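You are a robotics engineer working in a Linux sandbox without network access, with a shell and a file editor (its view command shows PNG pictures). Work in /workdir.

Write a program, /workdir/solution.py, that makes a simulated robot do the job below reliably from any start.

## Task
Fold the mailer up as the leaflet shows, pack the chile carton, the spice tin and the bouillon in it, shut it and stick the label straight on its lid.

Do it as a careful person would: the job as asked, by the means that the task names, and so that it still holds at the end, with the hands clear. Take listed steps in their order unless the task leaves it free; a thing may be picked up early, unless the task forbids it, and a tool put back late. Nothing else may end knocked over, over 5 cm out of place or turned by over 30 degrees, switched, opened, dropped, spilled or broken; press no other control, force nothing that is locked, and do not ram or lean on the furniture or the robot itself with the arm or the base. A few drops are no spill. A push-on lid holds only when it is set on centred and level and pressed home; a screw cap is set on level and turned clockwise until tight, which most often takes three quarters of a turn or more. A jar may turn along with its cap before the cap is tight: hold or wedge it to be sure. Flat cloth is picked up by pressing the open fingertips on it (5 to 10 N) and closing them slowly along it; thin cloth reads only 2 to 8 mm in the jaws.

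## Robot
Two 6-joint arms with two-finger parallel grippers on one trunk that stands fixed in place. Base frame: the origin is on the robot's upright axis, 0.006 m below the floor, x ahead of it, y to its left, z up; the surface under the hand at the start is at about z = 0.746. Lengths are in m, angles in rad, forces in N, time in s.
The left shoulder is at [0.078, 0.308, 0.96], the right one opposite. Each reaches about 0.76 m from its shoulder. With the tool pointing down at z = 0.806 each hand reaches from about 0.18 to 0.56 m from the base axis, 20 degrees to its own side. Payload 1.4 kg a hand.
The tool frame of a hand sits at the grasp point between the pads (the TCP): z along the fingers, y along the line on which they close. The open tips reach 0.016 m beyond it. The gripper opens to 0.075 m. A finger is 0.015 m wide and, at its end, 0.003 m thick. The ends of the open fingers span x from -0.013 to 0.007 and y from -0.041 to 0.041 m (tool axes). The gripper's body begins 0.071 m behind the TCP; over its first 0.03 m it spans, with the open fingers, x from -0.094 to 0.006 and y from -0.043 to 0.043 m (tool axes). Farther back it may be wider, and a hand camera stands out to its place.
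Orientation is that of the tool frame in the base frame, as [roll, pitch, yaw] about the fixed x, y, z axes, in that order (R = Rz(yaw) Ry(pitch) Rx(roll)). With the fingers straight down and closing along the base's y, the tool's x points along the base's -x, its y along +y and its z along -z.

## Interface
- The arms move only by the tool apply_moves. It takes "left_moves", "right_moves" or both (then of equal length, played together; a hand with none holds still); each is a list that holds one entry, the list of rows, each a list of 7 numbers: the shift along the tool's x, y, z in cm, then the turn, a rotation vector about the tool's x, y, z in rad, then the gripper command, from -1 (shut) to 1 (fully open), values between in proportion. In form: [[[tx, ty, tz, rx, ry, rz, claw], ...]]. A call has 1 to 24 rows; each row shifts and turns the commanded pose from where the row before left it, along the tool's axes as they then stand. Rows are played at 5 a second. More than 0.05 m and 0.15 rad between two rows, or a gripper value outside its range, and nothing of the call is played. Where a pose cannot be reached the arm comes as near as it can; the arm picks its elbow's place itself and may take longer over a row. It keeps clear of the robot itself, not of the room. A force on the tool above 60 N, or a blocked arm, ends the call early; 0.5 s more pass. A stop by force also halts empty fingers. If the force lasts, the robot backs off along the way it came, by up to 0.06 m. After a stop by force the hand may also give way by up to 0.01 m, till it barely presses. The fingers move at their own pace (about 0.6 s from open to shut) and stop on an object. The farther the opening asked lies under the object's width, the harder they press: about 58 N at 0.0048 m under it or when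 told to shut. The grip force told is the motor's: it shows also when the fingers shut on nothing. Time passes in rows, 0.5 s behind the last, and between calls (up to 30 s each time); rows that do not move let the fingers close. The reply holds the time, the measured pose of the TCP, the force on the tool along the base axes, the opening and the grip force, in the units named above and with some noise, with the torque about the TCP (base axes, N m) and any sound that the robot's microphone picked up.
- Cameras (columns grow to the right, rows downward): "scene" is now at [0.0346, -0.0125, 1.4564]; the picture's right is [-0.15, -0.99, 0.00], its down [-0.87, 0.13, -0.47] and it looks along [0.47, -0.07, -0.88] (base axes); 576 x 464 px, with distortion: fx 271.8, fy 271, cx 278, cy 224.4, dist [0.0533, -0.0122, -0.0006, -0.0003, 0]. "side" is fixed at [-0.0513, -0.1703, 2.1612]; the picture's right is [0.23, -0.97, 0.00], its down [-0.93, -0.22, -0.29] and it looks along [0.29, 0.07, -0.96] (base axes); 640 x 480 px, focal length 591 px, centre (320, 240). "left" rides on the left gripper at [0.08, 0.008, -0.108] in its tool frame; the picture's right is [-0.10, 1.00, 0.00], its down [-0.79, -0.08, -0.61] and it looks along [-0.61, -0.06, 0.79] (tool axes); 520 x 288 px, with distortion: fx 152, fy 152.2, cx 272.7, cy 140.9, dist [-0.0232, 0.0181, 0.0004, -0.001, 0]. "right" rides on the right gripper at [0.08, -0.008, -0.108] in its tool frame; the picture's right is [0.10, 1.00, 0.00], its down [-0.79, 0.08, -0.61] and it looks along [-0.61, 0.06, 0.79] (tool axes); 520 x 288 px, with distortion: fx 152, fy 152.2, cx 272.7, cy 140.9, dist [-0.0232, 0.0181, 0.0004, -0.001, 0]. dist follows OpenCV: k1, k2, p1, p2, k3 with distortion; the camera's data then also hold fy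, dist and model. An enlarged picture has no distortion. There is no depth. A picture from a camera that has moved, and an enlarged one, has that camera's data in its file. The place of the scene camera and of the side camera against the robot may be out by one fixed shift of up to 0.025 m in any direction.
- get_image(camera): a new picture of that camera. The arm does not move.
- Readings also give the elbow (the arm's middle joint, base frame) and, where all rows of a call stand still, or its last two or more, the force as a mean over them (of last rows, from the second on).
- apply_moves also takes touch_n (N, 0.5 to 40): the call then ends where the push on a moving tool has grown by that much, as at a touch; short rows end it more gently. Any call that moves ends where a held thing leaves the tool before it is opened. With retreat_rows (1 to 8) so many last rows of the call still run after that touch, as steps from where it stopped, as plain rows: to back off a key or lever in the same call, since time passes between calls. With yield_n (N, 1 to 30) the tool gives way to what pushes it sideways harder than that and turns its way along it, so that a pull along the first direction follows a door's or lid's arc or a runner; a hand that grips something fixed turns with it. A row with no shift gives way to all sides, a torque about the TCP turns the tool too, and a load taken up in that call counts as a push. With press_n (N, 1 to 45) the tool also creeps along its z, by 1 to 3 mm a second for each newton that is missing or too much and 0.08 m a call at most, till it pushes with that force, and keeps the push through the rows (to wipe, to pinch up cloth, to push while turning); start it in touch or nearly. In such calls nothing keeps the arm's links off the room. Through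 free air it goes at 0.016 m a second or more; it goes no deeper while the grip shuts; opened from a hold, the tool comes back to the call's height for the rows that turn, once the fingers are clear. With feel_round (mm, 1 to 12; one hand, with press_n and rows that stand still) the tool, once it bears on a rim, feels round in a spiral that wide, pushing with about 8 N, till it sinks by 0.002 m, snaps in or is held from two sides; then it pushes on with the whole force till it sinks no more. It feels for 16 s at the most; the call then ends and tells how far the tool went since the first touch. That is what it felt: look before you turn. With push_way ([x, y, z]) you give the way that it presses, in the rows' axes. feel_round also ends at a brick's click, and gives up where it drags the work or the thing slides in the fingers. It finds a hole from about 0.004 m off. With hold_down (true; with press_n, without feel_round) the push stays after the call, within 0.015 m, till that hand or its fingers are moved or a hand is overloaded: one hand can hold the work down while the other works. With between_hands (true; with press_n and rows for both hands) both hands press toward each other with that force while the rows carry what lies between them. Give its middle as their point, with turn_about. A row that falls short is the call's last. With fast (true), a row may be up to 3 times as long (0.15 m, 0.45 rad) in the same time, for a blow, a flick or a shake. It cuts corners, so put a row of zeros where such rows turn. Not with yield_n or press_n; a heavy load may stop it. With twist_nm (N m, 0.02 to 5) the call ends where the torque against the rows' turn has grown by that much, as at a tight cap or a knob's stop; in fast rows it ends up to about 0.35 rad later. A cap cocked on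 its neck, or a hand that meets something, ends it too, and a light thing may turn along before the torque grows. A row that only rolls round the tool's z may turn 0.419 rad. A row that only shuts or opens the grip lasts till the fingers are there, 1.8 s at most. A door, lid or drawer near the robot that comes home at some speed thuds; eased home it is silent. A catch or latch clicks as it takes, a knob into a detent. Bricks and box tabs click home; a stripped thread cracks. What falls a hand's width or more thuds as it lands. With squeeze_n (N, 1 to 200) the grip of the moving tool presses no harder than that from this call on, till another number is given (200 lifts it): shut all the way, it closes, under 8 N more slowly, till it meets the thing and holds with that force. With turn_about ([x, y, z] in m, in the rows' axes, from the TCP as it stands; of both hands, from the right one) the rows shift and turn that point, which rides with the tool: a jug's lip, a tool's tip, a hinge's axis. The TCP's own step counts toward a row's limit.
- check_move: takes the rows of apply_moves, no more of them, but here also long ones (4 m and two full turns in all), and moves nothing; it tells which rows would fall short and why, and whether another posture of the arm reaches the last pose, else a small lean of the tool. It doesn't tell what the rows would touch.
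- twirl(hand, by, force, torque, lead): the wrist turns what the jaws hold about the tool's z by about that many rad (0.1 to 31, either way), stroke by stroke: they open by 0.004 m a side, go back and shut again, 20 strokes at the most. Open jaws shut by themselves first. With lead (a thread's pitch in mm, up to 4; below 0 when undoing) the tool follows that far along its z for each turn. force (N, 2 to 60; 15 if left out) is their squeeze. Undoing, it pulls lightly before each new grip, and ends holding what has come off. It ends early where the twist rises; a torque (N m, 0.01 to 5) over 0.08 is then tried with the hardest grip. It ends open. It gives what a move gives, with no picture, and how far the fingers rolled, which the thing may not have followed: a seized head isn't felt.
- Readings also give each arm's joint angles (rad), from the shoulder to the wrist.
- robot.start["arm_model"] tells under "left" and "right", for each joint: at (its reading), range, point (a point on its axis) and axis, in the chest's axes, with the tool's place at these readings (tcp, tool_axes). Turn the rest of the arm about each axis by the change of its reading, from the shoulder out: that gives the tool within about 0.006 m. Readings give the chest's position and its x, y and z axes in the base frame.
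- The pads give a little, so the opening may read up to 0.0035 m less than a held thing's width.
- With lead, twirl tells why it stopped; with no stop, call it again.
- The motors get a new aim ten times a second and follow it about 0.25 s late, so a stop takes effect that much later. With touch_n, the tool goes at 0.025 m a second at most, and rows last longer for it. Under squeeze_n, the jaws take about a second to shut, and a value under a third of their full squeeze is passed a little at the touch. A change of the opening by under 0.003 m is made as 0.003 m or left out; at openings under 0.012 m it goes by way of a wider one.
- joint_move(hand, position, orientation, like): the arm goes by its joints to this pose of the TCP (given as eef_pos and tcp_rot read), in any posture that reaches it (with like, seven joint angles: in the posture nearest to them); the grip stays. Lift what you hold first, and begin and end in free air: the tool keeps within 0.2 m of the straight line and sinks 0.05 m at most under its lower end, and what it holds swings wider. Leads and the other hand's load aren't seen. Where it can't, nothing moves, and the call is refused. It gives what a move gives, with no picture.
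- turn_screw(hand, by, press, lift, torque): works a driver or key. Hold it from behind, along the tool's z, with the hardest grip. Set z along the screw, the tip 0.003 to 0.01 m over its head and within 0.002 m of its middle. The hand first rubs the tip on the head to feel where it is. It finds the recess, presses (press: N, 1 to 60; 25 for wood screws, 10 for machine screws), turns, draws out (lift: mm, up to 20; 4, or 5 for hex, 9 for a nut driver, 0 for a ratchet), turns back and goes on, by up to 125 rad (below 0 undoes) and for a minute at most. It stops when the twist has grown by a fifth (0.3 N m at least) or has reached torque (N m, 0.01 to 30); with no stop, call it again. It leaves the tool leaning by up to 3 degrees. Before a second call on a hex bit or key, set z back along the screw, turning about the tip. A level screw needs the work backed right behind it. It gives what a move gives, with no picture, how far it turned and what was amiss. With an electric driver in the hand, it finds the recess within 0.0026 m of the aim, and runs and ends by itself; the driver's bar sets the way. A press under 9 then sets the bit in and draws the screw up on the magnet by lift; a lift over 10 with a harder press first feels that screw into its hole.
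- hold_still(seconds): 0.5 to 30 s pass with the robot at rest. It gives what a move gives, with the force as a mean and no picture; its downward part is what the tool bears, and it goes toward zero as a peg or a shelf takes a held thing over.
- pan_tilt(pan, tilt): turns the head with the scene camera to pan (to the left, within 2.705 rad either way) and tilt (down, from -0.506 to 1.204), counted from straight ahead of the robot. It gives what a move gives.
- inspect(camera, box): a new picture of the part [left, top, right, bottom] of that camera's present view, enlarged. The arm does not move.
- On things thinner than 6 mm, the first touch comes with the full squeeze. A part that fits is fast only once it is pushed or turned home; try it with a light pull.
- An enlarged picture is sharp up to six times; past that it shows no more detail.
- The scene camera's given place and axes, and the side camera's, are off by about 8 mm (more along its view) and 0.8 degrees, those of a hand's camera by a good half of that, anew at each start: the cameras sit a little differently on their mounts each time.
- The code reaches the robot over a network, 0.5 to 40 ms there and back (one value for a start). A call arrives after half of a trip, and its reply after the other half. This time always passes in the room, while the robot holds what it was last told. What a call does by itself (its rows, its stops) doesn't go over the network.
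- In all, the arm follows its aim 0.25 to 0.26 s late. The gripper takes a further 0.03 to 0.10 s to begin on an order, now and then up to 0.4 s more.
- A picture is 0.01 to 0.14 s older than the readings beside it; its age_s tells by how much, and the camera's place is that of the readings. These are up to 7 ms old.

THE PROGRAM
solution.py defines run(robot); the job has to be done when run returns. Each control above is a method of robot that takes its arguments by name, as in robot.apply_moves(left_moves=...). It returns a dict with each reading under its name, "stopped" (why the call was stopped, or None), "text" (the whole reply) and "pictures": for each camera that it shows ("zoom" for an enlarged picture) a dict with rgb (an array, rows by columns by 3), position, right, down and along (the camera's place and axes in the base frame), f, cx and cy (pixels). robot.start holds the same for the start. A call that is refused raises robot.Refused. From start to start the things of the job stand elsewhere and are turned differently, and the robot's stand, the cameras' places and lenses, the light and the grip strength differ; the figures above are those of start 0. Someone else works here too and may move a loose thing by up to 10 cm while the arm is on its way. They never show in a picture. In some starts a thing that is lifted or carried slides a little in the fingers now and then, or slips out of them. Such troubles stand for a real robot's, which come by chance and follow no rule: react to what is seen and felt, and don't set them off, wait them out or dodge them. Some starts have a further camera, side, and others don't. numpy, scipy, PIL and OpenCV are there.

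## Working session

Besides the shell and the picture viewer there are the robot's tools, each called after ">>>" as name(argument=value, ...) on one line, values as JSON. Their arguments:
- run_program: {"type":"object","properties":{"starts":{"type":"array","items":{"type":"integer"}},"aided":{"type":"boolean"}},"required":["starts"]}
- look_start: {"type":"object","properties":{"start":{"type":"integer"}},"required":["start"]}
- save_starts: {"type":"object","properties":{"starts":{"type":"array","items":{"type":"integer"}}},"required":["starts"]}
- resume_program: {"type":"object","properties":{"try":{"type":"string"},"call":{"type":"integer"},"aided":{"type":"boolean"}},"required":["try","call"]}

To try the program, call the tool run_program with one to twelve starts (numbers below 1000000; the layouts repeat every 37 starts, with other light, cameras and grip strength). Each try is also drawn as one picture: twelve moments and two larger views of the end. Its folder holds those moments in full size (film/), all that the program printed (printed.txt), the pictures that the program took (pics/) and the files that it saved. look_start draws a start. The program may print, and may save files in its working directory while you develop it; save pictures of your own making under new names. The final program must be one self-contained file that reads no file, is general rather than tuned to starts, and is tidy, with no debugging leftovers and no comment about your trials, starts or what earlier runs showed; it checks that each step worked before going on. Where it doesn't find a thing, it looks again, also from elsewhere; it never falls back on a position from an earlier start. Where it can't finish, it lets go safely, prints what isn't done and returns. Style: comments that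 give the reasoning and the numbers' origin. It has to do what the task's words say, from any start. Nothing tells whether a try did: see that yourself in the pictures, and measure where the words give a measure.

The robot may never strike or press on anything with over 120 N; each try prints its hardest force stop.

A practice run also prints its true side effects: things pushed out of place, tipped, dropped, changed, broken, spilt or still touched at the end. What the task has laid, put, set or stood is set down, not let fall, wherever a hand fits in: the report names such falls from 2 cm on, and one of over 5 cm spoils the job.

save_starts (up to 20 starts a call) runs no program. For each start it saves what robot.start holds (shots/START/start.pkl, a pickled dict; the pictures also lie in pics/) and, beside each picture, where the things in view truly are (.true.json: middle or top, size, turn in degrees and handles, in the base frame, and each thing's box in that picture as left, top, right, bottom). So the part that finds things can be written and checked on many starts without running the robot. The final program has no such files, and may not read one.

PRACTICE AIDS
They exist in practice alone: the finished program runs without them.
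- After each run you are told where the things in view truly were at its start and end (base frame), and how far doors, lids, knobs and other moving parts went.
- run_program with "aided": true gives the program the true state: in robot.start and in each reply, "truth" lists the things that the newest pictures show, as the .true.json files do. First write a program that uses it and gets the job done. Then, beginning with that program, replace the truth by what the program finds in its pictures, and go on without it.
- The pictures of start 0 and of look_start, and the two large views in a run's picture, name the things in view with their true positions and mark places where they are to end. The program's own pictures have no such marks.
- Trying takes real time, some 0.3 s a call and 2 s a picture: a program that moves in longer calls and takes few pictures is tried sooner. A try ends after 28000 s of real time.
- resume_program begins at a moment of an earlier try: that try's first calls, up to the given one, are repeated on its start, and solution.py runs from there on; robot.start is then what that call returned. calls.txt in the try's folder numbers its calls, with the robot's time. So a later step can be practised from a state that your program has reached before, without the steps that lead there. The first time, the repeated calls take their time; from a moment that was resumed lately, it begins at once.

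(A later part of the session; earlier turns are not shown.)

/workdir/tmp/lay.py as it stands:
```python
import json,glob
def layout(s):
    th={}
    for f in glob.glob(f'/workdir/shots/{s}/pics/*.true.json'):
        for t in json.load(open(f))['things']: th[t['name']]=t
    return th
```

```bash
cd /workdir && cat src/35_plan.py src/45_job.py dev.py devgeo.py devjob.py
```

```text
# ------------------------------------------------------------- keeping clear

def hand_surface():
    """Points (m) all over a shut hand and its camera, and for each the finger it moves with (-1, 1; 0 for none)."""
    points = []
    for back in (1, 8, 16, 26, 36, 46, 54, 64, 76):        # each finger is a plate with one straight and one slanting edge
        slant, thick = np.interp(back, (0, 54, 64), (-6, -58, -94)), np.interp(back, (0, 16, 66), (2.3, 5.5, 25))
        points += [(x, side * y, -back, side) for x in np.linspace(slant, 6, int((6 - slant) / 13) + 2)
                   for side in (-1, 1) for y in (0, thick)]
    points += [(x, y, -back, 0) for back in (87, 102, 117) for x in np.linspace(-95, 5, 8) for y in np.linspace(-44, 44, 7)
               if back == 87 or abs(y) == 44 or x in (-95, 5)]
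    points += [(x, y, -back, 0) for x in (68, 85, 102) for y in (-28, -9, 9, 28) for back in (116, 135, 155)]
    points += [(x, y, -130, 0) for x in (20, 36, 52) for y in (-15, 15)]
    return np.array(points)[:, :3] * MM, np.array(points)[:, 3:] * EY / 2


HAND_POINTS, HAND_SPREAD = hand_surface()
FINGERS = [np.flatnonzero(side * HAND_SPREAD[:, 1] > 0) for side in (-1, 1)]
# Balls (tool axes; centre and radius) that cover a hand, for keeping the arms apart. With those of the wrist
# and forearm in arm_balls they were sized to agree with check_move.
HAND_BALLS = np.array([(0, 0, 0, 12), (-25, 0, -40, 33), (-75, 19, -75, 27), (-75, -19, -75, 27), (-10, 16, -80, 31),
                       (-10, -16, -80, 31), (86, 0, -125, 24), (36, 0, -120, 20), (-44, 0, -130, 34),
                       (-45, 0, -175, 34)]) * MM
WRIST_BALLS = slice(8, None)


def arm_balls(arm, q):
    tool, joints, _ = arm.chain.links(q)
    motor = joints[4] + 0.85 * (joints[4] - carry(tool, arm.chain.wrist))
    others = [joints[3], motor, (3 * joints[3] + joints[2]) / 4, (joints[3] + joints[2]) / 2]
    return np.vstack([carry(tool, HAND_BALLS[:, :3]), others]), np.append(HAND_BALLS[:, 3], (0.049, 0.03, 0.03, 0.03))


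def sides_of(corners):
    """Outward normals of a convex polygon's sides, and their distances from the origin."""
    corners = corners[:, :2]
    runs = np.roll(corners, -1, axis=0) - corners
    normals = runs[:, ::-1] * (1, -1) / np.linalg.norm(runs, axis=1, keepdims=True)
    normals *= np.sign(np.sum((corners - corners.mean(0)) * normals, axis=1, keepdims=True))
    return normals, np.sum(corners * normals, axis=1)


PANEL_SIDES = {name: sides_of(panel[3]) for name, panel in PANELS.items()}


class Block:
    """A box-shaped thing: its pose and half its size."""

    def __init__(self, pose, size):
        self.pose, self.half = pose, np.divide(size, 2)

    def distance(self, points):
        beyond = np.abs(carry(inverse(self.pose), points)) - self.half
        return np.linalg.norm(np.maximum(beyond, 0), axis=-1) + np.minimum(beyond.max(-1), 0)


class Flap:
    """A panel of the mailer where it stands."""

    def __init__(self, name, pose):
        self.name, self.back = name, inverse(pose)

    def distance(self, points):
        """The points start with a hand's. Card is thin, so a finger that has points on both sides counts as through."""
        local, (normals, offsets) = carry(self.back, points), PANEL_SIDES[self.name]
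        beside, above = (local[:, :2] @ normals.T - offsets).max(1), local[:, 2]
        gaps = np.hypot(np.maximum(beside, 0), above)
        for finger in FINGERS if gaps.min() < 10 * MM else ():
            facing = finger[beside[finger] < 0]
            if len(facing) and above[facing].min() < 0 < above[facing].max():
                through = facing[above[facing] * (above[facing].max() + above[facing].min()) <= 0]
                gaps[through] = -np.minimum(gaps[through], -beside[through])
        return gaps - CARD / 2


def raised_flaps(mailer, folds=None):
    frames = mailer.folded(folds)
    return [Flap(name, mailer.pose @ frames[name]) for name, panel in PANELS.items()
            if max(panel[3] @ frames[name][2, :3]) + frames[name][2, 3] > 8 * MM]


# The plate that carries the arms juts out over the table. The hands also stay out from under it.
PLATE = Block(frame(pos=(0, 0, 0.82)), (0.32, 1.1, 0.2))


def shortfall(gaps, wanted):
    """By how many mm the nearest gap is under the wanted one; further such gaps add a little, to show the way out."""
    short = np.maximum(wanted - gaps / MM, 0)
    return short.max(initial=0) + 0.03 * short.sum()


class Room:
    """All that the arms have to keep clear of."""

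    def __init__(self, mailer, table):
        self.mailer, self.table, self.things = mailer, table, {}

    @staticmethod
    def body_strains(balls, radii, others, kind=""):
        apart = (np.linalg.norm(balls[:, None] - others[0], axis=-1) - others[1]).min(1) - radii
        return {kind + "plate": shortfall(PLATE.distance(balls) - radii, 17), kind + "arm": shortfall(apart, 22)}

    def strains(self, arm, pose, q, opening, flaps, others, touch={}):
        """How much (about mm) a hand's pose and its arm's posture lack of the wanted gaps. `others` are the other arm's balls;
        `touch` tells for things and flaps how many mm of the fingers may touch them."""
        balls, radii = arm_balls(arm, q)
        points = np.vstack([carry(pose, HAND_POINTS + opening * HAND_SPREAD), balls[WRIST_BALLS]])
        sizes = np.append(np.zeros(len(HAND_POINTS)), radii[WRIST_BALLS])
        behind = np.append(-HAND_POINTS[:, 2] / MM, np.full(len(radii[WRIST_BALLS]), 200))
        out = self.body_strains(balls, radii, others)
        out["table"] = shortfall((points[:, 2] - sizes)[behind > 40] - self.table, 12)
        for name, thing in [*self.things.items(), *((flap.name, flap) for flap in flaps)]:
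            gaps, beyond = thing.distance(points) - sizes, behind - touch.get(name, -50)
            if gaps.min() < 8 * MM:
                out[name] = max(out.get(name, 0), shortfall(gaps[beyond > 0], np.minimum(beyond[beyond > 0] / 7, 8)))
        return out


def search(cost, free, start=None):
    """The values of the `free` settings, each (preferred, least, most), that cost least: a pattern search from
    the preferred ones, and from random ones as long as these leave a real strain."""
    best, low, high = np.array(list(free.values()), float).reshape(-1, 3).T
    preferred, span, random = best.copy(), high - low, np.random.default_rng(0)

    def total(values):
        return cost(dict(zip(free, values))) + 4 * np.sum(((values - preferred) / span) ** 2)

    def descend(values):
        least = total(values)
        for share in (0.2, 0.1, 0.05, 0.025):
            moved = least > 0.3
            while moved:
                moved = False
                for change in np.vstack([np.diag(span), -np.diag(span)]) * share:
                    tried = np.clip(values + change, low, high)
                    if (tried != values).any() and (worth := total(tried)) < least - 0.02:
                        values, least, moved = tried, worth, True
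        return least, values

    least, best = descend(preferred if start is None else np.array([start[name] for name in free]))
    for _ in range(2):
        if least > 7:
            worth, values = descend(min(random.uniform(low, high, (40, len(span))), key=total))
            if worth < least:
                least, best = worth, values
    return dict(zip(free, best))


# ------------------------------------------------------------ planned moves

NO_PUSH = np.zeros(3)


class Manoeuvre:
    """Steps for one arm that depend on some settings, each (preferred, least, most), which planning may vary."""

    def __init__(self, arm, make, touch={}, **free):
        self.arm, self.make, self.touch, self.free = arm, make, touch, free
        self.settings = None

    def steps(self):
        return self.make(**self.settings)


class Mover:
    """Plans and plays moves that keep clear of the room and of the other arm."""

    def __init__(self, hands, room):
        self.hands, self.room, self.mailer = hands, room, room.mailer
        self.left, self.right = hands.left, hands.right

    def other(self, arm):
        return self.left if arm is self.right else self.right

    def balls_of(self, arm, steps=None):
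        """The balls that cover an arm along some steps, or else as it stands and as it is commanded."""
        postures = [arm.roughly(step.pose)[0] for step in steps or ()] or [arm.aim, arm.aim + arm.lead_for(arm.aim, arm.push)]
        return [np.concatenate(part) for part in zip(*(arm_balls(arm, q) for q in postures))]

    def strains(self, arm, steps, touch={}, beside=None):
        """The worst strains along some steps. `beside` are steps that the other arm takes meanwhile or later."""
        other, opening, worst = self.other(arm), (arm.claw + 1) * 0.0375, {}
        others = self.balls_of(other, beside)
        swept = [flap for step in beside or () if step.folds for flap in raised_flaps(self.mailer, step.folds)]
        for step in steps:
            opening = opening if step.opening is None else step.opening
            q, margin = arm.roughly(step.pose)
            flaps = raised_flaps(self.mailer, step.folds) + (swept if step is steps[-1] else [])
            strains = self.room.strains(arm, step.pose, q, opening, flaps, others, touch)
            if step.push is not None and np.linalg.norm(step.push) > 5:
                # The robot checks its commanded posture, which under a firm push is well off the true one.
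                strains |= self.room.body_strains(*arm_balls(arm, q + arm.lead_for(q, step.push)), others, "pushing ")
            for name, strain in (strains | {"reach": 150 * max(0.12 - margin, 0)}).items():
                worst[name] = max(worst.get(name, 0), strain)
        return worst

    def plan(self, manoeuvre, beside=None):
        """Choose a manoeuvre's settings; gives the strain that is left."""
        def cost(settings):
            return sum(self.strains(manoeuvre.arm, manoeuvre.make(**settings), manoeuvre.touch, beside).values())

        manoeuvre.settings = search(cost, manoeuvre.free, manoeuvre.settings)
        return cost(manoeuvre.settings)

    def rest_pose(self, arm):
        return frame(pointing(-EZ, -EX), (0.3, -arm.sign * 0.36, self.room.table + 0.2))

    def way_strain(self, arm, poses, opening):
        """The worst strain on the way through some poses, going by the joints."""
        flaps, others = raised_flaps(self.mailer), self.balls_of(self.other(arm))
        solved = [arm.roughly(pose) for pose in poses]
        worst, angles = 300 * max(0.05 - min(margin for _, margin in solved), 0), [arm.aim] + [q for q, _ in solved]
        for a, b in zip(angles, angles[1:]):
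            for q in np.linspace(a, b, int(np.abs(b - a).max() / 0.08) + 3)[1:-1]:
                worst = max(worst, sum(self.room.strains(arm, arm.chain.pose(q + arm.offsets) @ TIP, q, opening, flaps, others).values()))
        return worst

    def travel(self, arm, pose, opening=None):
        """Go through free air to a pose, by the first way that is clear or else by the clearest."""
        here, rest, random = arm.goal, self.rest_pose(arm), np.random.default_rng(0)
        width = max((arm.claw + 1) * 0.0375, opening or 0)

        def aside(at, back=0.09, shift=(0, 0, 0)):
            return shifted(at @ frame(pos=-back * EZ), shift)

        def anywhere(at):
            return aside(at, random.uniform(0, 0.12), random.uniform((-0.08, -0.08, 0), (0.03, 0.08, 0.12)))

        ways = [[], [aside(pose)], [aside(here)], [aside(here), aside(pose)], [aside(here), rest, aside(pose)]]
        ways += [[anywhere(here), *[rest][:count % 2], anywhere(pose)] for count in range(24)]
        least, best = np.inf, None
        for way in ways:
            strain = self.way_strain(arm, way + [pose], width) + 0.3 * len(way)
            if strain < least:
                least, best = strain, way
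            if least < 2:
                break
        steps = [Step(p, opening=opening) for p in best + [pose]]
        self.travelled = least
        return self.hands.move({arm: steps}, pace=0.04, by_joints=True, rest=0)

    def park(self, *arms):
        for arm in arms:
            self.travel(arm, self.rest_pose(arm))

    def reach(self, arm, step):
        return self.travel(arm, step.pose, step.opening)

    def move(self, arm, steps, tag="", **options):
        return self.hands.move({arm: steps}, **options)

    def wait(self, seconds):
        self.hands.robot.hold_still(seconds=seconds)


# ---------------------------------------------------------------- dev helpers
import pickle, os, time, sys
from PIL import Image
np.set_printoptions(precision=4, suppress=True, linewidth=170)
class Rec:
    def __init__(s, robot, n=0):
        s.r = robot; s.start = robot.start; s.Refused = robot.Refused; s.n = n; s.log = []; s.last = robot.start
    def __getattr__(s, name):
        def f(**k):
            try: r = getattr(s.r, name)(**k)
            except s.Refused as e: print('  !! refused',s.n,name,e); raise
            if name=='check_move': return r
            s.n += 1; s.last = r
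            e=extra(r)
            if e and name not in ('get_image','inspect'): print('  !!',s.n,name,*e)
            return r
        return f
SHORT={'front wall':'F','back wall':'B','lid':'lid','tuck flap':'tuck'}
for _s in SIDES:
    for _a,_b in (('front ear','fe'),('back ear','be'),('outer wall','o'),('wall top','t'),('inner wall','i'),('lid wing','w')): SHORT[_s+' '+_a]=_s[0].upper()+_b
def read_pose(r,s): return frame(Rotation.from_euler('xyz',r[s+'_tcp_rot']).as_matrix(), r[s+'_eef_pos'])
SEEN={}
def changed(k,v):
    if isinstance(v,str) and SEEN.get(k)==v or not isinstance(v,str) and abs(SEEN.get(k,0)-v)<1.25: return False
    SEEN[k]=v; return True
def tru(r):
    if 'truth' not in r: return ''
    t={x['name']:x for x in r['truth']}; m=t.get('mailer')
    M=f"M{[round(c*1000) for c in m['centre']]}/{m['yaw']:.0f}/{m['tilt']} " if m else ''
    return (M if changed('M',M) else '')+' '.join(f"{b}{t['mailer '+a]['now']:.{int(abs(t['mailer '+a]['now'])<10)}f}" for a,b in SHORT.items() if 'mailer '+a in t and changed(b,t['mailer '+a]['now']))
def extra(r): return [l for l in r['text'].split('\n') if not l.startswith(('time:','left_','right_','chest ','head pan','stops so far')) and 'joints allow' not in l]
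def TM(r):
    t={x['name']:x for x in r['truth']}; c=np.array(t['mailer']['centre']); a=[t['mailer']['yaw']*DEG]
    for n,o in (('right outer wall',0),('left outer wall',np.pi),('back wall',-np.pi/2),('front wall',np.pi/2)):
        if 'mailer '+n in t: d=t['mailer '+n]['pivot']-c; a.append(a[0]+wrap(np.arctan2(d[1],d[0])+o-a[0]))
    return frame(turn(EZ,np.mean(a)),c)
LOG=[]
_play=Hands.play
def _logged(self,rows,**o):
    st=_play(self,rows,**o); r=self.robot.last
    for a in rows: LOG.append(dict(n=self.robot.n,side=a.side,q=a.q,aim=a.aim,cmd=a.chain.solve(a.command)[0],way=a.way,F=a.force,T=r[a.side+'_torque'],g=a.weight_torques(a.q),links=a.chain.links(a.q),push=a.push))
    return st
Hands.play=_logged
def devcal(robot,h,M,n=18):
    rng=np.random.default_rng(1); c=M[:3,3]; shots=[]; tips={}
    home={a:frame(pointing(-EZ,-EX),[0.27,-a.sign*.34,0.98]) for a in h.arms.values()}
    for a in home: a.claw=-1
    h.move(home,by_joints=True,pace=.035)
    for a in home:
        sg=-a.sign; poses=[]; views=[]; lags=[]
        while len(poses)<n:
            z=np.array([rng.uniform(-.5,.8),-sg*rng.uniform(-.4,1.0),-1]); b=np.pi-sg*rng.uniform(-1.2,2.4)
            T=frame(pointing(z,np.array([np.cos(b),np.sin(b),0])),c+[rng.uniform(-.08,.12),sg*rng.uniform(-.03,.2),rng.uniform(.045,.12)])
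            q,mg=a.angles_for(T)
            if mg<.15 or carry(T,[.1,0,-.136])[0]<.22 or carry(T,[0,0,-.2])[0]<.24: continue
            poses.append((T,q))
        while poses:
            T,q=poses.pop(int(np.argmin([np.abs(q-a.aim).max() for T,q in poses])))
            h.move({a:T},by_joints=True,pace=.035,rest=2)
            v=View(robot.get_image(camera=a.side)['pictures'][a.side]).balance(); views.append(v)
            mount=inverse(a.told@TIP)@v.told
            if shots and shots[-1][0] is a: v.pose=v.told@corr
            C=locate_camera(v,M); lags.append((a.way,a.chain.solve(a.command)[0]-a.q))
            if C is None: print('fail'); continue
            corr=inverse(v.told)@v.pose
            shots.append((a,a.q,a.way,mount,inverse(M)@v.pose,C))
        p=np.array([.0055,0,-.0005]); v.pose=mount; near=v.project(p); ap=finger_apex(views,near); print(near,ap)
        v.pose=np.eye(4); tips[a]=[(p,v.rays([ap])[0])]
        h.move({a:home[a]},by_joints=True,pace=.035)
    M2,lo=fit_errors(shots,M,tips); print(np.round(lo,1),(inverse(M)@M2)[:3,3])
    for a in home: a.goal=a.true_pose(a.aim,a.way)
    return M2
class X:
    """experiment helper: all in mailer frame, mm"""
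    def __init__(s, robot):
        s.r=Rec(robot); s.h=Hands(s.r); s.L=s.h.left; s.R=s.h.right; s.k=0
        s.cams={c:View(p) for c,p in robot.start['pictures'].items()}
        for v in s.cams.values(): v.rgb=None
        s.T0=TM(robot.start); s.M=s.M0=devcal(s.r,s.h,s.T0)
    def P(s,p,along,edge,tool=(0,0,0)):
        return s.M@frame(pointing(along,edge),np.array(p)*MM)@frame(pos=-np.array(tool)*MM)
    def go(s,paths,tag='',settle=False,tool=(0,0,0),**k):
        for a,p in paths.items():
            for T in (p if isinstance(p,list) else [p]):
                q,m=a.angles_for(getattr(T,'pose',T))
                if m<0.03: print('  LIMIT',tag,a.side,q,m)
        st=s.h.move(paths,**k)
        if settle: s.h.settle(*paths)
        if tag or st: s.show(tag,paths,tool)
    def show(s,tag,arms,tool=(0,0,0)):
        f=lambda T:np.round(carry(inverse(s.M)@T,np.array(tool)*MM)*1000,1)
        print(s.r.n,tag,*[f"{a.side[0]}{np.round(f(a.goal)).astype(int)} e{np.round(f(a.pose)-f(a.goal)).astype(int)} F{np.round(a.force@s.M[:3,:3]).astype(int)}"+(f" w{a.width*1000:.1f}/{s.r.last[a.side+'_grip_force']:.0f}" if a.width>.001 and s.r.last[a.side+'_grip_force']>1.5 else '') for a in arms],tru(s.r.last))
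    def snap(s,cam='side',at=(0,20,30),w=260):
        if cam in SIDES and w!=260: p=s.r.inspect(camera=cam,box=[int(at[0]-w),int(at[1]-w*.55),int(at[0]+w),int(at[1]+w*.55)])['pictures']['zoom']
        elif cam in SIDES: p=s.r.get_image(camera=cam)['pictures'][cam]
        else:
            v=s.cams[cam]; P=carry(s.M,np.array(at)*MM); c=v.project(P); h=w*MM*v.focal[0]/np.linalg.norm(P-v.pose[:3,3])
            p=s.r.inspect(camera=cam,box=[int(b) for b in np.clip((c[0]-h,c[1]-h*.75,c[0]+h,c[1]+h*.75),0,[*v.size,*v.size])])['pictures']['zoom']
        im=p['rgb'].copy(); cv2.putText(im,str(s.r.n),(5,25),0,.8,(255,255,0),2); s.k+=1; Image.fromarray(im).save(f's{s.k:02d}.png')
    def ang(s,n):
        t={a['name']:a for a in s.r.last['truth']}
        return t['mailer '+n]['now'] if 'mailer '+n in t else np.nan
    def sync(s): s.M=s.M0@inverse(s.T0)@TM(s.r.last)
    def save(s,name):
        r=s.r; s.n=r.n; s.r=s.h.robot=None; pickle.dump({**s.__dict__,'h':None,'L':s.L.__dict__|{'chain':s.L.chain.__dict__},'R':s.R.__dict__|{'chain':s.R.chain.__dict__},'cams':{c:v.__dict__ for c,v in s.cams.items()}},open(name+'.pkl','wb')); s.r=s.h.robot=r; print('CHECKPOINT',name,r.n)
    @staticmethod
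    def load(robot,path):
        def mk(c,d): o=c.__new__(c); o.__dict__.update(d); return o
        s=mk(X,pickle.load(open('/workdir/runs/'+path+'.pkl','rb'))); s.L,s.R=mk(Arm,s.L),mk(Arm,s.R); s.k=0
        for a in (s.L,s.R): a.chain=mk(Chain,a.chain); a.__dict__.setdefault('push',np.zeros(3)); a.set_errors(a.errors)
        s.cams={c:mk(View,d) for c,d in s.cams.items()}; s.r=Rec(robot,s.n)
        s.h=mk(Hands,dict(robot=s.r,arms={'left':s.L,'right':s.R},left=s.L,right=s.R,clicks=0)); return s
def done(): pickle.dump(LOG,open('log.pkl','wb')); print(' '*3000)
def tipsnap(x,arm,part,w=26,cam=None):
    cam=cam or arm
    if not hasattr(x,'mounts'): x.mounts={}
    if cam.side not in x.mounts:
        v=View(x.r.get_image(camera=cam.side)['pictures'][cam.side]); v.rgb=None; x.mounts[cam.side]=(inverse(cam.told@TIP)@v.told@small_pose(cam.errors[MOUNT_ERROR]),v.__dict__)
    m,d=x.mounts[cam.side]; v=View.__new__(View); v.__dict__.update(d); v.pose=cam.pose@m
    x.snap(cam.side,v.project(carry(arm.pose,np.array(part)*MM)),w)
class Fake:
    """offline robot: goes exactly where it is told"""
    class Refused(Exception): pass
    def __init__(s,start):
        s.start=pickle.load(open(f'/workdir/shots/{start}/start.pkl','rb')); s.T={k:read_pose(s.start,k) for k in SIDES}; s.w={k:.075 for k in SIDES}; s.t=0
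    def reply(s):
        r={'stopped':None,'text':'time: 0','time':s.t}
        for k in SIDES: r|={k+'_eef_pos':s.T[k][:3,3],k+'_tcp_rot':Rotation.from_matrix(s.T[k][:3,:3]).as_euler('xyz'),k+'_grip_width':s.w[k],k+'_force':np.zeros(3),k+'_torque':np.zeros(3)}
        return r
    def apply_moves(s,**k):
        for side in SIDES:
            for row in k.get(side+'_moves',[[]])[0]: s.T[side]=s.T[side]@small_pose([*np.array(row[:3])/100,*row[3:6]]); s.w[side]=(row[6]+1)*.0375
        s.t+=.5+.2*max(len(k.get(side+'_moves',[[]])[0]) for side in SIDES); return s.reply()
    def hold_still(s,seconds): s.t+=seconds; return s.reply()
# ---- dev: job on truth
SIZES_=('chile carton','spice tin','bouillon','label feeder')
class DevJob(Mover):
    verbose=True
    @staticmethod
    def of(x):
        m=Mailer(x.M,getattr(x,'angles',None)); j=DevJob(x.h,Room(m,x.M0[2,3]-.0015)); j.x=x; j.dry=False; j.verbose=False; j.look()
        st=pickle.load(open('/workdir/shots/%d/start.pkl'%(int(os.getcwd().split('start')[-1].split('_')[0])%37),'rb'))
        j.leaflet(find_leaflet(View(st['pictures'].get('side') or st['pictures']['scene']).balance(),j.room.table)[0]); return j
    def leaflet(s,T): s.room.things['leaflet']=Block(T@LEAFLET_FACE@frame(pos=(0,.15,-.04)),(.43,.31,.1))
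    @staticmethod
    def fake(pos=(.42,0),yaw=-90,angles=None):
        j=DevJob(Hands(Rec(Fake(31))),Room(Mailer(frame(turn(EZ,yaw*DEG),(*pos,.74)),angles),.7385)); j.dry=True; j.x=type('N',(),dict(snap=lambda *a,**k:None,save=lambda *a:None))()
        j.hands.move({a:j.rest_pose(a) for a in (j.left,j.right)},by_joints=True)
        return j
    def look(s,expect={}):
        s.mailer.angles|=expect
        if s.dry: return
        s.x.sync(); s.mailer.pose=s.x.M
        for t in s.x.r.last['truth']:
            if 'now' in t: s.mailer.angles[t['name'][7:]]=t['now']
            if t['name'] in SIZES_: s.room.things[t['name']]=Block(frame(turn(EZ,t['yaw']*DEG),t['centre']),t['size'])
        s.x.angles=s.mailer.angles
    def plan(s,m,beside=None):
        t=time.process_time(); c=Mover.plan(s,m,beside)
        if m.free and (s.verbose or c>6): print('  plan',m.arm.side[0],m.make.__qualname__.split('.')[0],' '.join(f'{k}={v:.2g}' if abs(v)<1 else f'{k}={v:.0f}' for k,v in m.settings.items()),'|',*[f'{SHORT.get(k,k)}:{v:.0f}' for k,v in s.strains(m.arm,m.steps(),m.touch,beside).items() if v>1],f'({time.process_time()-t:.0f}s)')
        return c
    def travel(s,arm,pose,opening=None):
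        st=Mover.travel(s,arm,pose,opening)
        if s.travelled>5 or st: print('  travel',arm.side[0],round(s.travelled),st or '')
        return st
    def move(s,arm,steps,tag='',**k):
        st=Mover.move(s,arm,steps,**k)
        if not s.dry and (tag or st): s.x.show(tag,[arm])
        return st
```

```bash
cd /workdir && cat src/50_fold.py
```

```text
# ------------------------------------------------------------------- folding

FORK = 34       # opening (mm) of a hand that works a flap with one finger


def leaning(arm, out, back=0, spin=0):
    """Tool axes (in the mailer's) of a hand that leans to its own side and back toward the robot, in degrees.
    Its camera is on the robot's side; a spin of 90 brings that to the hand's own side."""
    return (turn(EY, arm.sign * out * DEG) @ turn(EX, back * DEG) @ turn(EZ, arm.sign * spin * DEG)
            @ pointing(-EZ, -EY))


def polar(radius, degrees):
    return radius * np.cos(degrees * DEG), radius * np.sin(degrees * DEG)


class Edge:
    """A place on a free edge of the flat blank. `inward` is square to the edge, `camera` runs along it."""

    def __init__(self, mailer, at, inward, camera):
        self.mailer, self.at, self.inward, self.camera = mailer, np.append(at, 0), unit(inward), unit(camera)
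        self.pad = -np.sign(np.cross(-EZ, self.camera) @ self.inward) * FORK / 2      # the outer finger's tool y

    def axes(self, ramp, lean=0):
        return (turn(np.cross(-EZ, self.inward), ramp * DEG) @ turn(np.cross(EZ, self.camera), lean * DEG)
                @ pointing(-EZ, self.camera))

    def step(self, inset, rise, push=(0, 0), ramp=12, lean=0, rows=3, folds=None):
        """The outer finger's tip so far in from the edge and so high, pushing inward and upward."""
        pose = self.mailer.hand(self.at + inset * self.inward + rise * EZ, self.axes(ramp, lean), (0, self.pad, 0))
        return Step(pose, self.mailer.way(push[0] * self.inward + push[1] * EZ), FORK * MM, rows, folds)

    def steps(self, force, lift, load):
        """The tip is blunt and cannot wedge under flat card. So it lifts the edge by friction and eases it down:
        the crease's own friction then keeps the edge a good mm off the table, which is enough for the tip."""
        return [self.step(-6, 30), self.step(-3, 8), self.step(-2.5, -2), self.step(0, -2, (force, -1)),
                self.step(0, 0, (force, 0.5), rows=2), self.step(lift ** 2 / 200, lift, (force, load), rows=6),
                self.step(0, 0.4 * lift, (force / 2, 0.5), rows=5), self.step(-1, 0.35 * lift, rows=4),
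                self.step(-4, 0.3 * lift, rows=2), self.step(-2.5, -2), self.step(0, -2, (0.75 * force, -1))]


def moved(steps, shift):
    return [Step(shifted(step.pose, shift), step.push, step.opening, step.rows) for step in steps]


def get_under(job, arm, steps):
    """Play an Edge's steps, and give those that follow them, all raised to where the table was felt."""
    job.reach(arm, steps[0])
    job.move(arm, steps[1:4], "land")
    # Going on from where the tip has stuck leaves no force along the edge, which would make it slide off.
    stuck = arm.pose[:3, 3] - arm.goal[:3, 3] - 1.8 * MM * EZ
    job.move(arm, moved(steps[4:6], stuck), "lift")
    felt = np.clip(stuck[2], -2 * MM, 1.5 * MM) * EZ
    job.move(arm, moved(steps[6:7], (stuck + felt) / 2) + moved(steps[7:11], felt), "under", rest=0)
    return moved(steps[11:], felt)


def hold_for(job, work, x, y, force=28):
    """Plan a manoeuvre, and press the blank on the table with the other hand where that is out of its way."""
    arm = job.other(work.arm)

    def make(x, y, out, back, spin):
        above, near, on = (job.mailer.hand((x, y, z), leaning(arm, out, back, spin)) for z in (30, 10, 3))
        return [Step(above, opening=0), Step(near, rows=2), Step(on, rows=3), Step(on, -force * EZ)]

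    hold = Manoeuvre(arm, make, x=x, y=y, out=(30, 0, 55), back=(15, -15, 45), spin=(0, -90, 130))
    job.plan(work)
    job.plan(hold, beside=work.steps())
    steps = hold.steps()
    job.reach(arm, steps[0])
    job.move(arm, steps[1:-1], rest=0)
    # The robot calls a press that needs too great a lead "blocked" and lets off: then press less.
    while job.move(arm, [Step(steps[-1].pose, -force * EZ, rows=4)], "hold") and force > 12:
        force -= 5


def let_go(job, arm):
    job.move(arm, [Step(arm.goal, NO_PUSH, rows=3), Step(shifted(arm.goal, 0.027 * EZ), rows=2)], rest=0)
    job.park(arm)


def raise_front_wall(job):
    arm, mailer = job.right, job.mailer

    def make(x, ramp, lean):
        edge = Edge(mailer, (x, -129.4), EY, EX)

        def behind(angle, radius, force=5.8):
            run, rise = polar(radius, angle)
            return edge.step(63 - run, rise, polar(force, np.interp(angle, (0, 25, 60, 150), (0, 32, 25, -60))),
                             np.interp(angle, (60, 100), (ramp, 10)), np.interp(angle, (25, 100), (0, lean)),
                             folds={"front wall": angle})

        # A first bend of 25 degrees leaves the edge 5 mm up, for a better purchase.
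        return (edge.steps(8.5, 9, 1.5) + [behind(0, 62), behind(10, 61), behind(25, 60), behind(12, 62, 3), behind(3, 64, 0)]
                + [behind(angle, np.interp(angle, (0, 60), (60, 50))) for angle in (0, 10, 25, 40, 55, 70, 90, 110, 128, 144)]
                + [behind(115, 50, 3), behind(90, 50, 0), behind(57, 50, 0)])

    work = Manoeuvre(arm, make, {"front wall": 40}, x=(50, 20, 85), ramp=(22, 12, 24), lean=(25, 0, 35))
    hold_for(job, work, (0, -60, 40), (10, -10, 45), 30)
    job.look()
    job.plan(work)
    steps = get_under(job, arm, work.steps())
    job.move(arm, steps[:3], "first")
    job.move(arm, steps[3:-3], "over")
    job.wait(15)
    job.move(arm, steps[-3:], "off")
    job.look({"front wall": 83})
    job.park(arm)
    let_go(job, job.left)


def on_front_wall(mailer, arm, x, lean, radius=40, angle=None):
    """The pose of a hand that has the front wall between its fingers."""
    wall = mailer.pose @ mailer.folded(angle and {"front wall": angle})["front wall"]
    rot = turn(EZ, arm.sign * lean * DEG) @ pointing(EY, arm.sign * EX)
    return wall @ frame(rot, np.array([arm.sign * x, -66.5 - radius, 0]) * MM)


def raise_back_wall(job, place):
    """The back wall has no free edge, so it is raised by the lid's left wing. To let the left fingers under that,
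    the right hand tips the blank up by its front wall, and meanwhile draws it to its next place."""
    arm, mailer = job.left, job.mailer

    def make_tip(x, lean):
        def at(pose, **more):
            return on_front_wall(Mailer(pose, mailer.angles), job.right, x, lean, **more)

        hinge = frame(pos=(0.2, 0, 0))
        tipped = hinge @ frame(turn(EY, 11 * DEG)) @ inverse(hinge)
        return [Step(at(mailer.pose, radius=85), opening=0.04), Step(at(mailer.pose), rows=3),
                Step(at(mailer.pose @ tipped), opening=0, rows=5), Step(at(place @ tipped)),
                Step(at(place), rows=5), Step(at(place, angle=108), -4 * EZ), Step(at(place), NO_PUSH, rows=5),
                Step(at(place), opening=0.04, rows=3), Step(at(place, radius=85))]

    def under_lid(back, ahead, down=0.4, load=1.0, out=0):
        """The wing's crease is weak, so the fingers level out and slide on under the lid as soon as it is high enough."""
        folds = {"back wall": back, "lid": load * np.interp(back, (0, 31, 70, 125), (0, 10, 10, 4)), "left lid wing": 25 * load * (back < 60)}
        lid = mailer.folded(folds)["lid"]
        x, depth = np.interp(back, (0, 12, 25, 50), (-118, -108, -80, -70)), np.interp(back, (12, 50), (10, 5))
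        y = np.interp(back, (70, 125), (205, 135))      # at last by its crease, or it would bend down on the front wall
        at = carry(lid, np.array([x, y, -depth]) * MM) / MM
        at[2] = max(at[2], 7)
        push = mailer.way(350 / (y - 66.5) * load * min(1, back / 31) * lid[:3, 2])
        rot = pointing((*polar(1, ahead), -np.interp(back, (0, 12, 25, 40, 80, 125), (0.57, 0.3, 0.05, 0, 0.1, down))), -EY)
        return Step(mailer.hand(at - (*polar(out, ahead), 0), rot), push, 0, folds=folds)

    def make_lift(ahead):
        near = under_lid(0, ahead, load=0, out=45)
        return (moved([near], 0.03 * EZ) + [near] + [under_lid(back, ahead) for back in (0, 12, 25, 40, 55, 70)]
                + [under_lid(55, ahead, load=0.5), under_lid(38, ahead, load=0)])

    def make_fold(ahead, down):
        def at(back, **more):
            return under_lid(back, np.interp(back, (50, 110), (lift.settings["ahead"], ahead)), down, **more)

        return ([at(55, load=0.5)] + [at(back) for back in (70, 85, 100, 115, 130, 148)]
                + [at(120, load=0.7), at(105, load=0.4), at(90, load=0.2), at(73, load=0), at(73, load=0, out=100)])

    tip = Manoeuvre(job.right, make_tip, {"front wall": 40}, x=(30, 25, 60), lean=(15, 0, 35))
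    lift = Manoeuvre(arm, make_lift, {"left lid wing": 120, "lid": 40}, ahead=(10, 0, 35))
    fold = Manoeuvre(arm, make_fold, {"left lid wing": 120, "lid": 40}, ahead=(-10, -25, 15), down=(0.5, 0.2, 0.9))
    job.look()
    job.plan(tip)
    tipping = tip.steps()
    job.reach(job.right, tipping[0])
    job.move(job.right, tipping[1:2], "at")
    job.hands.grip({job.right: 0}, rows=6, squeeze_n=30)
    job.move(job.right, tipping[2:4], "tipped")
    job.x.snap('scene')
    mailer.pose = place
    job.plan(lift)
    steps = lift.steps()
    job.reach(arm, steps[0])
    job.move(arm, steps[1:3], "in")
    job.x.snap('left')
    job.move(job.right, tipping[4:], "down")
    job.look()
    hold_for(job, lift, (0, -40, 50), (0, -25, 25), 20)
    steps = lift.steps()
    job.move(arm, steps[3:-2], "up", rest=0)
    job.move(arm, steps[-2:], "down")
    job.look({"back wall": 33})
    let_go(job, job.right)
    hold_for(job, fold, (138, 125, 160), (0, -30, 30), 30)
    job.look()
    job.plan(fold)
    steps = fold.steps()
    job.move(arm, steps[:-5], "over")
    job.x.snap('scene')
    job.wait(15)
    job.move(arm, steps[-5:], "off")
    job.look({"back wall": 83})
    job.park(arm)
    let_go(job, job.right)


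def ear_push(job, arm, end):
    """Push an ear round with the shut fingers; `end` is -1 at the front wall and 1 at the back wall.
    The push is low and far out: higher up it would tip the wall, till the ear's corner locked on the card below."""
    mailer, name = job.mailer, f"{arm.side} {'front' if end < 0 else 'back'} ear"

    def make(out, back, spin, last_out, last_back, last_spin):
        def behind(angle, force=0.0, up=0):
            ear = mailer.folded({name: angle})[name]
            at = carry(ear, np.array([arm.sign * 151, end * 88, -6]) * MM) / MM
            share = np.clip(angle / 155, 0, 1)
            rot = leaning(arm, *np.dot((1 - share, share), [(out, back, spin), (last_out, last_back, last_spin)]))
            return Step(mailer.hand(at + up * EZ, rot), mailer.way(force * ear[:3, 2]), 0, folds={name: max(angle, now)})

        now = mailer.angles[name]
        return ([behind(now - 25, up=55), behind(now - 25)] + [behind(angle, 1.4) for angle in np.linspace(now, 157, 7)]
                + [behind(118), behind(76), behind(76, up=55)])

    leans = {"out": (20, 0, 55), "back": (10, -25, 35), "spin": (0, -90, 130)}
    return Manoeuvre(arm, make, {f"{arm.side} front ear": 60, f"{arm.side} back ear": 60, name: 3}, **leans,
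                     **{"last_" + key: value for key, value in leans.items()})


def fold_ear(job, push):
    job.look()
    job.plan(push)
    steps = push.steps()
    job.reach(push.arm, steps[0])
    job.move(push.arm, steps[1:-3], "ear")
    job.wait(3)
    job.move(push.arm, steps[-3:], "off")
    job.look(dict.fromkeys(steps[0].folds, 90))


def wall_nudge(job, arm, end):
    """Folding the ears has drawn the front and back wall outward, which lifts the ears too high for the side walls to
    close over them. A folded crease stays where it is put within some degrees, so a nudge sets them upright again."""
    mailer = job.mailer
    wall, panel, y = ("front wall", "front wall", -120) if end < 0 else ("back wall", "tuck flap", 298)

    def make(x, out, back, spin):
        def behind(angle, load=0, up=0):
            folds = {wall: max(angle, now)} | ({"lid": 14 * load, "tuck flap": 4 * load} if end > 0 else {})
            at = carry(mailer.folded(folds | {wall: angle})[panel], np.array([arm.sign * x, y, -6]) * MM) / MM
            return Step(mailer.hand(at + up * EZ, leaning(arm, out, back, spin)), mailer.way(-end * EY * load * 130 / at[2]), 0, 2, folds)

        now = mailer.angles[wall]
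        clear = min(now, 85) - (15 if end < 0 else 5)
        return [behind(clear, up=35), behind(clear), behind(92, 1), behind(clear), behind(clear, up=35)]

    return Manoeuvre(arm, make, {panel: 35}, x=(72, 40, 74), out=(40, 0, 70), back=(10, -15, 40), spin=(0, -90, 130))


def nudge_wall(job, nudge):
    job.look()
    job.plan(nudge)
    steps = nudge.steps()
    job.reach(nudge.arm, steps[0])
    job.move(nudge.arm, steps[1:3], "nudge")
    job.move(nudge.arm, steps[3:], "off")
    job.look({name: 90 for name in steps[0].folds if "wall" in name})


def side_folds(arm, outer, rolled):
    return {arm.side + " outer wall": outer, arm.side + " wall top": rolled / 2, arm.side + " inner wall": rolled / 2}


def on_inner_wall(outer, rolled, along):
    """Where (mm out and up) a point on the inner wall's back is, so far from its crease, and the wall's heading."""
    heading = outer + rolled
    return (103.3, 0) + np.sum([polar(63, outer), polar(6.9, outer + rolled / 2), polar(along, heading),
                                polar(2.5, heading - 90)], axis=0), heading


def side_lift(job, arm):
    """Raise a side's outer wall, with the inner wall as its handle."""
    mailer = job.mailer

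    def make(y, lean):
        edge = Edge(mailer, (arm.sign * 234.7, y), -arm.sign * EX, -EY)

        def under(outer, load=1.0, up=0):
            rolled = 0.8 * load * min(outer, 36)
            (x, z), heading = on_inner_wall(outer, rolled, 45)
            return edge.step(234.7 - x, max(z - np.interp(heading, (10, 45), (12, 0)), 3) + up,
                             polar(2.2 * load * min(outer / 31, 1), 90 - heading), np.clip(105 - heading, 10, 45),
                             np.interp(outer, (0, 60), (0, lean)), 1, side_folds(arm, outer, rolled))

        return (edge.steps(5, 22, 0.7) + [edge.step(3, 5, (2, 1), 25)] + [under(outer) for outer in (12, 25, 40, 58, 75, 90)]
                + [under(72, 0.6), under(54, 0.2), under(54, 0.2, 45)])

    return Manoeuvre(arm, make, {arm.side + " inner wall": 60}, y=(0, -10, 10), lean=(5, 0, 30))


def raise_side(job, lift):
    job.look()
    job.plan(lift)
    steps = get_under(job, lift.arm, lift.steps())
    job.move(lift.arm, steps[:2], "in", rest=0)
    job.move(lift.arm, steps[2:-3], "up")
    job.wait(2)
    job.move(lift.arm, steps[-3:], "off")
    job.look(side_folds(lift.arm, 54, 8))


def side_roll(job, arm):
    """Roll an inner wall over the ears with the inner finger; the outer one comes down behind the outer wall."""
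    mailer = job.mailer

    def make(y, back):
        def finger(x, z, out, opening, which):
            rot = leaning(arm, out, back)
            return mailer.hand((arm.sign * x, y, z), rot, (0, np.sign(rot[0, 1]) * arm.sign * which * opening / 2, 0))

        def over(outer, rolled, load=1.0, off=0):
            (x, z), heading = on_inner_wall(outer, rolled, np.interp(rolled, (110, 156), (46, 56)))
            x, z = np.add((x, z), polar(off, heading - 90))
            opening = min(np.interp(heading, (100, 150), (30, 72)), np.interp(heading, (180, 215), (122 if fresh else 107, 107)) - x * (heading > 140))
            # At last the outer finger takes the sideways part of the push.
            sideways, upward = polar(load * np.interp(rolled, (0, 40, 180), (0, 2.5, 3.5)), heading + 90)
            return Step(finger(x, z, np.interp(heading, (100, 180, 240), (30, 15, 3)), opening, -1),
                        mailer.way((arm.sign * min(sideways, 0), 0, upward)), opening * MM, 2, side_folds(arm, outer, rolled))

        def behind(outer):
            x, z = np.add((103.3, 0), polar(54, outer - 3))
            return Step(finger(x, z, 42, 56, 1), NO_PUSH, 0.056, 2, side_folds(arm, outer, rolled))

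        outer, top, inner = (mailer.angles[name] for name in side_folds(arm, 0, 0))
        rolled = top + inner
        fresh = rolled < 45
        if fresh:
            steps = [over(outer, rolled, 0, 20), over(outer, rolled, 0, 3), over((outer + 90) / 2, rolled + 15, 0.7)]
        else:       # it has sprung open again, and would now run into the ears if the outer wall were not set up first
            steps = [behind(angle) for angle in np.linspace(outer - 12, 92, 4)]
        steps += [over(90, angle) for angle in np.linspace(max(rolled, 30), 156, 8)]
        return steps + [Step(finger(100, z, 0, 0, 0), NO_PUSH, 0.03, 3, side_folds(arm, 90, 180)) for z in (12, 90)]

    touch = dict.fromkeys([*side_folds(arm, 0, 0), arm.side + " front ear", arm.side + " back ear"], 80)
    return Manoeuvre(arm, make, touch, y=(-5, -30, 10), back=(15, 0, 30))


def roll_side(job, roll):
    arm = roll.arm
    job.look()
    job.plan(roll)
    steps = roll.steps()
    job.reach(arm, steps[0])
    job.move(arm, steps[1:-2], "roll", rest=0)
    # The tabs jam on the floor 20 mm short of their slots. Pulling up and rocking the hand lifts them along.
    for out in (6, -4, 9, -6, 12):
        rocked = steps[-2].pose[:3, 3], turn(job.mailer.way(EY), arm.sign * out * DEG) @ steps[-2].pose[:3, :3]
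        job.move(arm, [Step(frame(*rocked[::-1]), 11 * EZ, 0, 3)], "shut", rest=6, squeeze_n=200)
        if arm.width < 0.012:
            break
    if arm.width < 0.012:
        clicks = job.hands.clicks
        for squeeze, force in ((200, 20), (30, 20), (20, 20), (12, 20)):
            job.move(arm, [Step(steps[-2].pose, -force * EZ, rows=3)], f"down {squeeze}", rest=6, squeeze_n=squeeze)
            if job.hands.clicks > clicks:
                break
    job.move(arm, [Step(step.pose, NO_PUSH, arm.width + 0.02, 3) for step in steps[-2:]], "off")
    job.look(side_folds(arm, 90, 180))


def side_press(job, arm):
    """Press on a rolled wall's top to drive its tabs home."""
    def make(out, back, spin):
        above, on = (job.mailer.hand((arm.sign * 98, 0, z), leaning(arm, out, back, spin)) for z in (90, 66))
        return [Step(above, opening=0.03), Step(on, rows=4)]

    return Manoeuvre(arm, make, dict.fromkeys(PANELS, 10), out=(0, -10, 20), back=(0, -3, 3), spin=(90, 60, 120))


def together(*manoeuvres):
    """Several manoeuvres of one arm as one, for the other arm to keep clear of."""
    return Manoeuvre(manoeuvres[0].arm, lambda: [step for part in manoeuvres for step in part.steps()])


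def fold_sides(job, stages=range(4)):
    left, right = job.left, job.right
    for stage in stages:
        arm = (right, left)[stage % 2]
        tasks = ([(fold_ear, ear_push(job, arm, end)) for end in (-1, 1) if stage < 2]
                 + [(nudge_wall, wall_nudge(job, arm, end)) for end in (-1, 1) if stage == 1]
                 + [(raise_side, side_lift(job, arm))] * (stage in (1, 2)) + [(roll_side, side_roll(job, arm))] * (stage > 1))
        before = dict(job.mailer.angles)
        for _, manoeuvre in tasks:
            job.plan(manoeuvre)
            job.mailer.angles |= manoeuvre.steps()[-1].folds
        job.mailer.angles |= before
        hold_for(job, together(*(manoeuvre for _, manoeuvre in tasks)), (0, -60, 60), (0, -35, 35), 20)
        for task, manoeuvre in tasks:
            task(job, manoeuvre)
        job.park(arm)
        let_go(job, job.other(arm))
        job.x.snap(); job.x.save(f"side{stage}")
```

```bash
cd /workdir && cat src/55_pack.py src/60_lid.py exp/f9.py; cat mk last tmp/hdr.py tmp/box.py
```

```text
# ------------------------------------------------------------------- packing

# Each pack's size (m), and where it is to lie (mm along the mailer's x): side by side, a fingertip apart, and
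# 10 mm clear of where the lid's wings come down.
PACKS = {"chile carton": ((0.095, 0.052, 0.018), -53), "spice tin": ((0.075, 0.048, 0.017), 2),
         "bouillon": ((0.07, 0.046, 0.016), 56)}


def pack_grip(name, back):
    """The hand's pose in a pack's frame. It leans back, or the fingers' slanting edge would meet the open lid."""
    return frame(turn(EY, back * DEG) @ pointing(-EZ, EX), (0, 0, 5.5 * MM - PACKS[name][0][2] / 2))


def pack_pick(job, arm, name, flip):
    def make(back):
        at = job.room.things[name].pose @ frame(turn(EZ, flip)) @ pack_grip(name, back)
        return [Step(shifted(at, 0.05 * EZ), opening=0.075), Step(at, rows=4), Step(shifted(at, 0.1 * EZ))]

    return Manoeuvre(arm, make, {name: 40}, back=(29, 26, 46))


def pack_place(job, arm, name, back):
    (_, width, height), x = PACKS[name]

    def make(lean):
        def at(x, z, lean):
            """The fingers are thick at the height of the rim: beside a wall they lean away from it."""
            tilt = -np.sign(x) * lean * DEG
            middle = (x * MM, 4 * MM, z * MM + (CARD + height + width * abs(tilt)) / 2)
            return job.mailer.pose @ frame(turn(EY, tilt) @ turn(EZ, -np.pi / 2), middle) @ pack_grip(name, back)

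        aside = 9 * (abs(x) < 20)
        return [Step(at(0.5 * x + aside, 90, lean)), Step(at(0.9 * x + aside, 24, lean)), Step(at(x + aside, 3, lean), rows=3),
                Step(at(x, -1, lean), rows=3), Step(at(x, -1, lean), opening=width + 0.005, rows=3),
                Step(at(0.9 * x, 24, lean), rows=3), Step(at(0.5 * x, 90, lean))]

    return Manoeuvre(arm, make, dict.fromkeys(PACKS, 60), lean=(0, 0, 16))


def pack(job, name):
    job.look()
    pick = min((pack_pick(job, arm, name, flip) for arm in (job.left, job.right) for flip in (0, np.pi)), key=job.plan)
    arm, steps = pick.arm, pick.steps()
    job.reach(arm, steps[0])
    job.move(arm, steps[1:2], "at")
    job.hands.grip({arm: 0}, rows=7, squeeze_n=9)
    job.move(arm, steps[2:], "up")
    del job.room.things[name]
    place = pack_place(job, arm, name, pick.settings["back"])
    job.plan(place)
    steps = place.steps()
    job.reach(arm, steps[0])
    job.move(arm, steps[1:4], "in")
    job.move(arm, steps[4:5], "open")
    job.move(arm, steps[5:], "out")
    job.park(arm)


# ------------------------------------------------------------------- the lid

def grip_front_for(job, work):
    """Plan a manoeuvre, and hold the packed box by its front wall with the other hand."""
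    arm = job.other(work.arm)

    def make(x, lean):
        above, on = (on_front_wall(job.mailer, arm, x, lean, radius) for radius in (85, 36))
        return [Step(above, opening=0.03), Step(on), Step(on, -15 * EZ, 0.003)]

    grip = Manoeuvre(arm, make, {"front wall": 50}, x=(25, 0, 55), lean=(20, 0, 38))
    job.plan(work)
    job.plan(grip, beside=work.steps())
    steps = grip.steps()
    job.reach(arm, steps[0])
    job.move(arm, steps[1:2], rest=0)
    job.hands.grip({arm: 0}, rows=6, squeeze_n=35)
    job.move(arm, [Step(arm.pose, steps[2].push, rows=3)], "hold")


def release(job, arm):
    job.move(arm, [Step(arm.goal, NO_PUSH, rows=3), Step(arm.goal, opening=0.03, rows=4), Step(shifted(arm.goal, 0.06 * EZ))], rest=0)
    job.park(arm)


def wing_push(job, arm):
    """Push a wing round low down, where the lid gives least."""
    mailer, name = job.mailer, arm.side + " lid wing"

    def make(out, back, spin, last_out, last_back, last_spin):
        def behind(angle, load=0.0, off=0):
            folds = {name: angle, "lid": mailer.angles["lid"] + 15 * load * np.cos(angle * DEG)}
            wing = mailer.folded(folds)[name]
            at = carry(wing, np.array([arm.sign * 132, 188, -6]) * MM) / MM
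            share = np.clip(angle / 160, 0, 1)
            rot = leaning(arm, *np.dot((1 - share, share), [(out, back, spin), (last_out, last_back, last_spin)]))
            return Step(mailer.hand(at, rot, (0, 0, off)), mailer.way(3 * load * wing[:3, 2]), 0, folds=folds | {name: max(angle, now)})

        now = mailer.angles[name]
        return ([behind(now - 25, off=45), behind(now - 25)] + [behind(angle, 1) for angle in np.linspace(now + 15, 165, 7)]
                + [behind(125, 0.4), behind(80), behind(75, off=45)])

    leans = {"out": (55, 20, 85), "back": (0, -25, 45), "spin": (0, -90, 130)}
    return Manoeuvre(arm, make, {name: 12}, **leans, **{"last_" + key: value for key, value in leans.items()})


def fold_wing(job, push):
    job.look()
    job.plan(push)
    steps = push.steps()
    job.reach(push.arm, steps[0])
    for step in steps[1:-3]:
        job.move(push.arm, [step], "wing", rest=0)
    job.wait(8)
    job.move(push.arm, steps[-3:], "off")
    job.look({push.arm.side + " lid wing": 92})


def flap_turn(job, arm):
    """Take the tuck flap between the fingers and turn it: a push would fold the lid instead."""
    mailer = job.mailer

    def make(x, lean, give):
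        def at(angle, off=0, load=0):
            folds = {"tuck flap": angle, "lid": mailer.angles["lid"] - give * load}
            rot = turn(EZ, -arm.sign * lean * DEG) @ pointing(-EY, arm.sign * EX)
            pose = mailer.pose @ mailer.folded(folds)["tuck flap"] @ frame(rot, np.array([arm.sign * x, 291, 0]) * MM)
            return Step(pose @ frame(pos=-off * MM * EZ), mailer.way((2.2 + give / 13) * load * EY), folds=folds)

        now = mailer.angles["tuck flap"]
        steps = [at(now, 55), at(now)] + [at(angle, load=1) for angle in np.linspace(now + 30, 115, 4)] + [at(64), at(64), at(64, 55)]
        steps[0].opening, steps[2].opening, steps[-2].opening, steps[-2].rows = 0.06, 0, 0.04, 4
        return steps

    return Manoeuvre(arm, make, {"tuck flap": 70}, x=(55, 0, 62), lean=(70, 30, 90), give=(10, 0, 20))


def fold_flap(job, turning):
    arm = turning.arm
    job.look()
    job.plan(turning)
    steps = turning.steps()
    job.reach(arm, steps[0])
    job.move(arm, steps[1:2], "at")
    job.hands.grip({arm: 0}, rows=6, squeeze_n=30)
    for step in steps[2:-3]:
        job.move(arm, [step], "flap")
    job.wait(5)
    job.move(arm, steps[-3:], "off")
    job.look({"tuck flap": 63})


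def in_turn(job, tasks, hold):
    """Do some tasks, each a function and its manoeuvre, with one hand while the other holds the mailer."""
    job.look()
    before, arm = dict(job.mailer.angles), tasks[0][1].arm
    steps = []
    for _, manoeuvre in tasks:
        job.plan(manoeuvre)
        steps += manoeuvre.steps()
        job.mailer.angles |= steps[-1].folds
    job.mailer.angles |= before
    hold(job, Manoeuvre(arm, lambda: steps))
    for task, manoeuvre in tasks:
        task(job, manoeuvre)
    job.park(arm)


def fold_lid_flaps(job):
    turning = min((flap_turn(job, arm) for arm in (job.right, job.left)), key=job.plan)
    for arm in (turning.arm, job.other(turning.arm)):
        in_turn(job, [(fold_flap, turning)] * (arm is turning.arm) + [(fold_wing, wing_push(job, arm))], grip_front_for)
        release(job, job.other(arm))


def packs(x): print(*[f"{t['name'][0]}{np.round(carry(inverse(TM(x.r.last)),t['centre'])*1000)} {t['yaw']:.0f}/{t['tilt']}" for t in x.r.last['truth'] if t['name'] in PACKS])
def run(robot):
    x=X.load(robot,'044_start31/sides'); j=DevJob.of(x); A=j.mailer.angles; m=j.mailer; arm=j.left
    p=side_press(j,arm); j.plan(p); st=p.steps(); j.reach(arm,st[0]); j.move(arm,st[1:],'on'); j.move(arm,[Step(arm.goal,-20*EZ,rows=3)],'press',rest=8)
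    j.move(arm,[Step(arm.goal,NO_PUSH,rows=3),st[0]],'off'); j.park(arm); x.snap(w=600)
    for n in PACKS: pack(j,n); x.snap(w=600); packs(x)
    x.save('packed'); x.snap(w=130)
    fold_lid_flaps(j); x.snap('scene',at=(0,20,100)); packs(x); x.save('flaps')
    done()
#!/bin/bash
cat src/[0-9]*.py dev.py devgeo.py devjob.py "$@" > solution.py && python3 -c "import ast;ast.parse(open('solution.py').read())"; rm -f tmp/a.png tmp/b.png
#!/bin/bash
# print the newest run's output and montage its snaps into tmp/a.png
d=$(ls -d runs/* | tail -1); echo $d; grep -v '^ *$' $d/printed.txt | sed 's/  */ /g' | cut -c1-${W:-230}; rm -f tmp/a.png
ls $d/s[0-9]*.png >/dev/null 2>&1 && python3 tmp/mont.py tmp/a.png ${1:-3} $d/s[0-9]*.png; date
import glob,os
os.chdir('/workdir')
exec(''.join(open(f).read() for f in sorted(glob.glob('src/[0-9]*.py'))+['dev.py','devgeo.py','devjob.py']))
exec(open('/workdir/tmp/hdr.py').read()); exec(open('tmp/lay.py').read())
A={'front wall':87,'back wall':87}
for s in SIDES: A|={s+' front ear':90,s+' back ear':90,s+' outer wall':90,s+' wall top':80,s+' inner wall':100}
```

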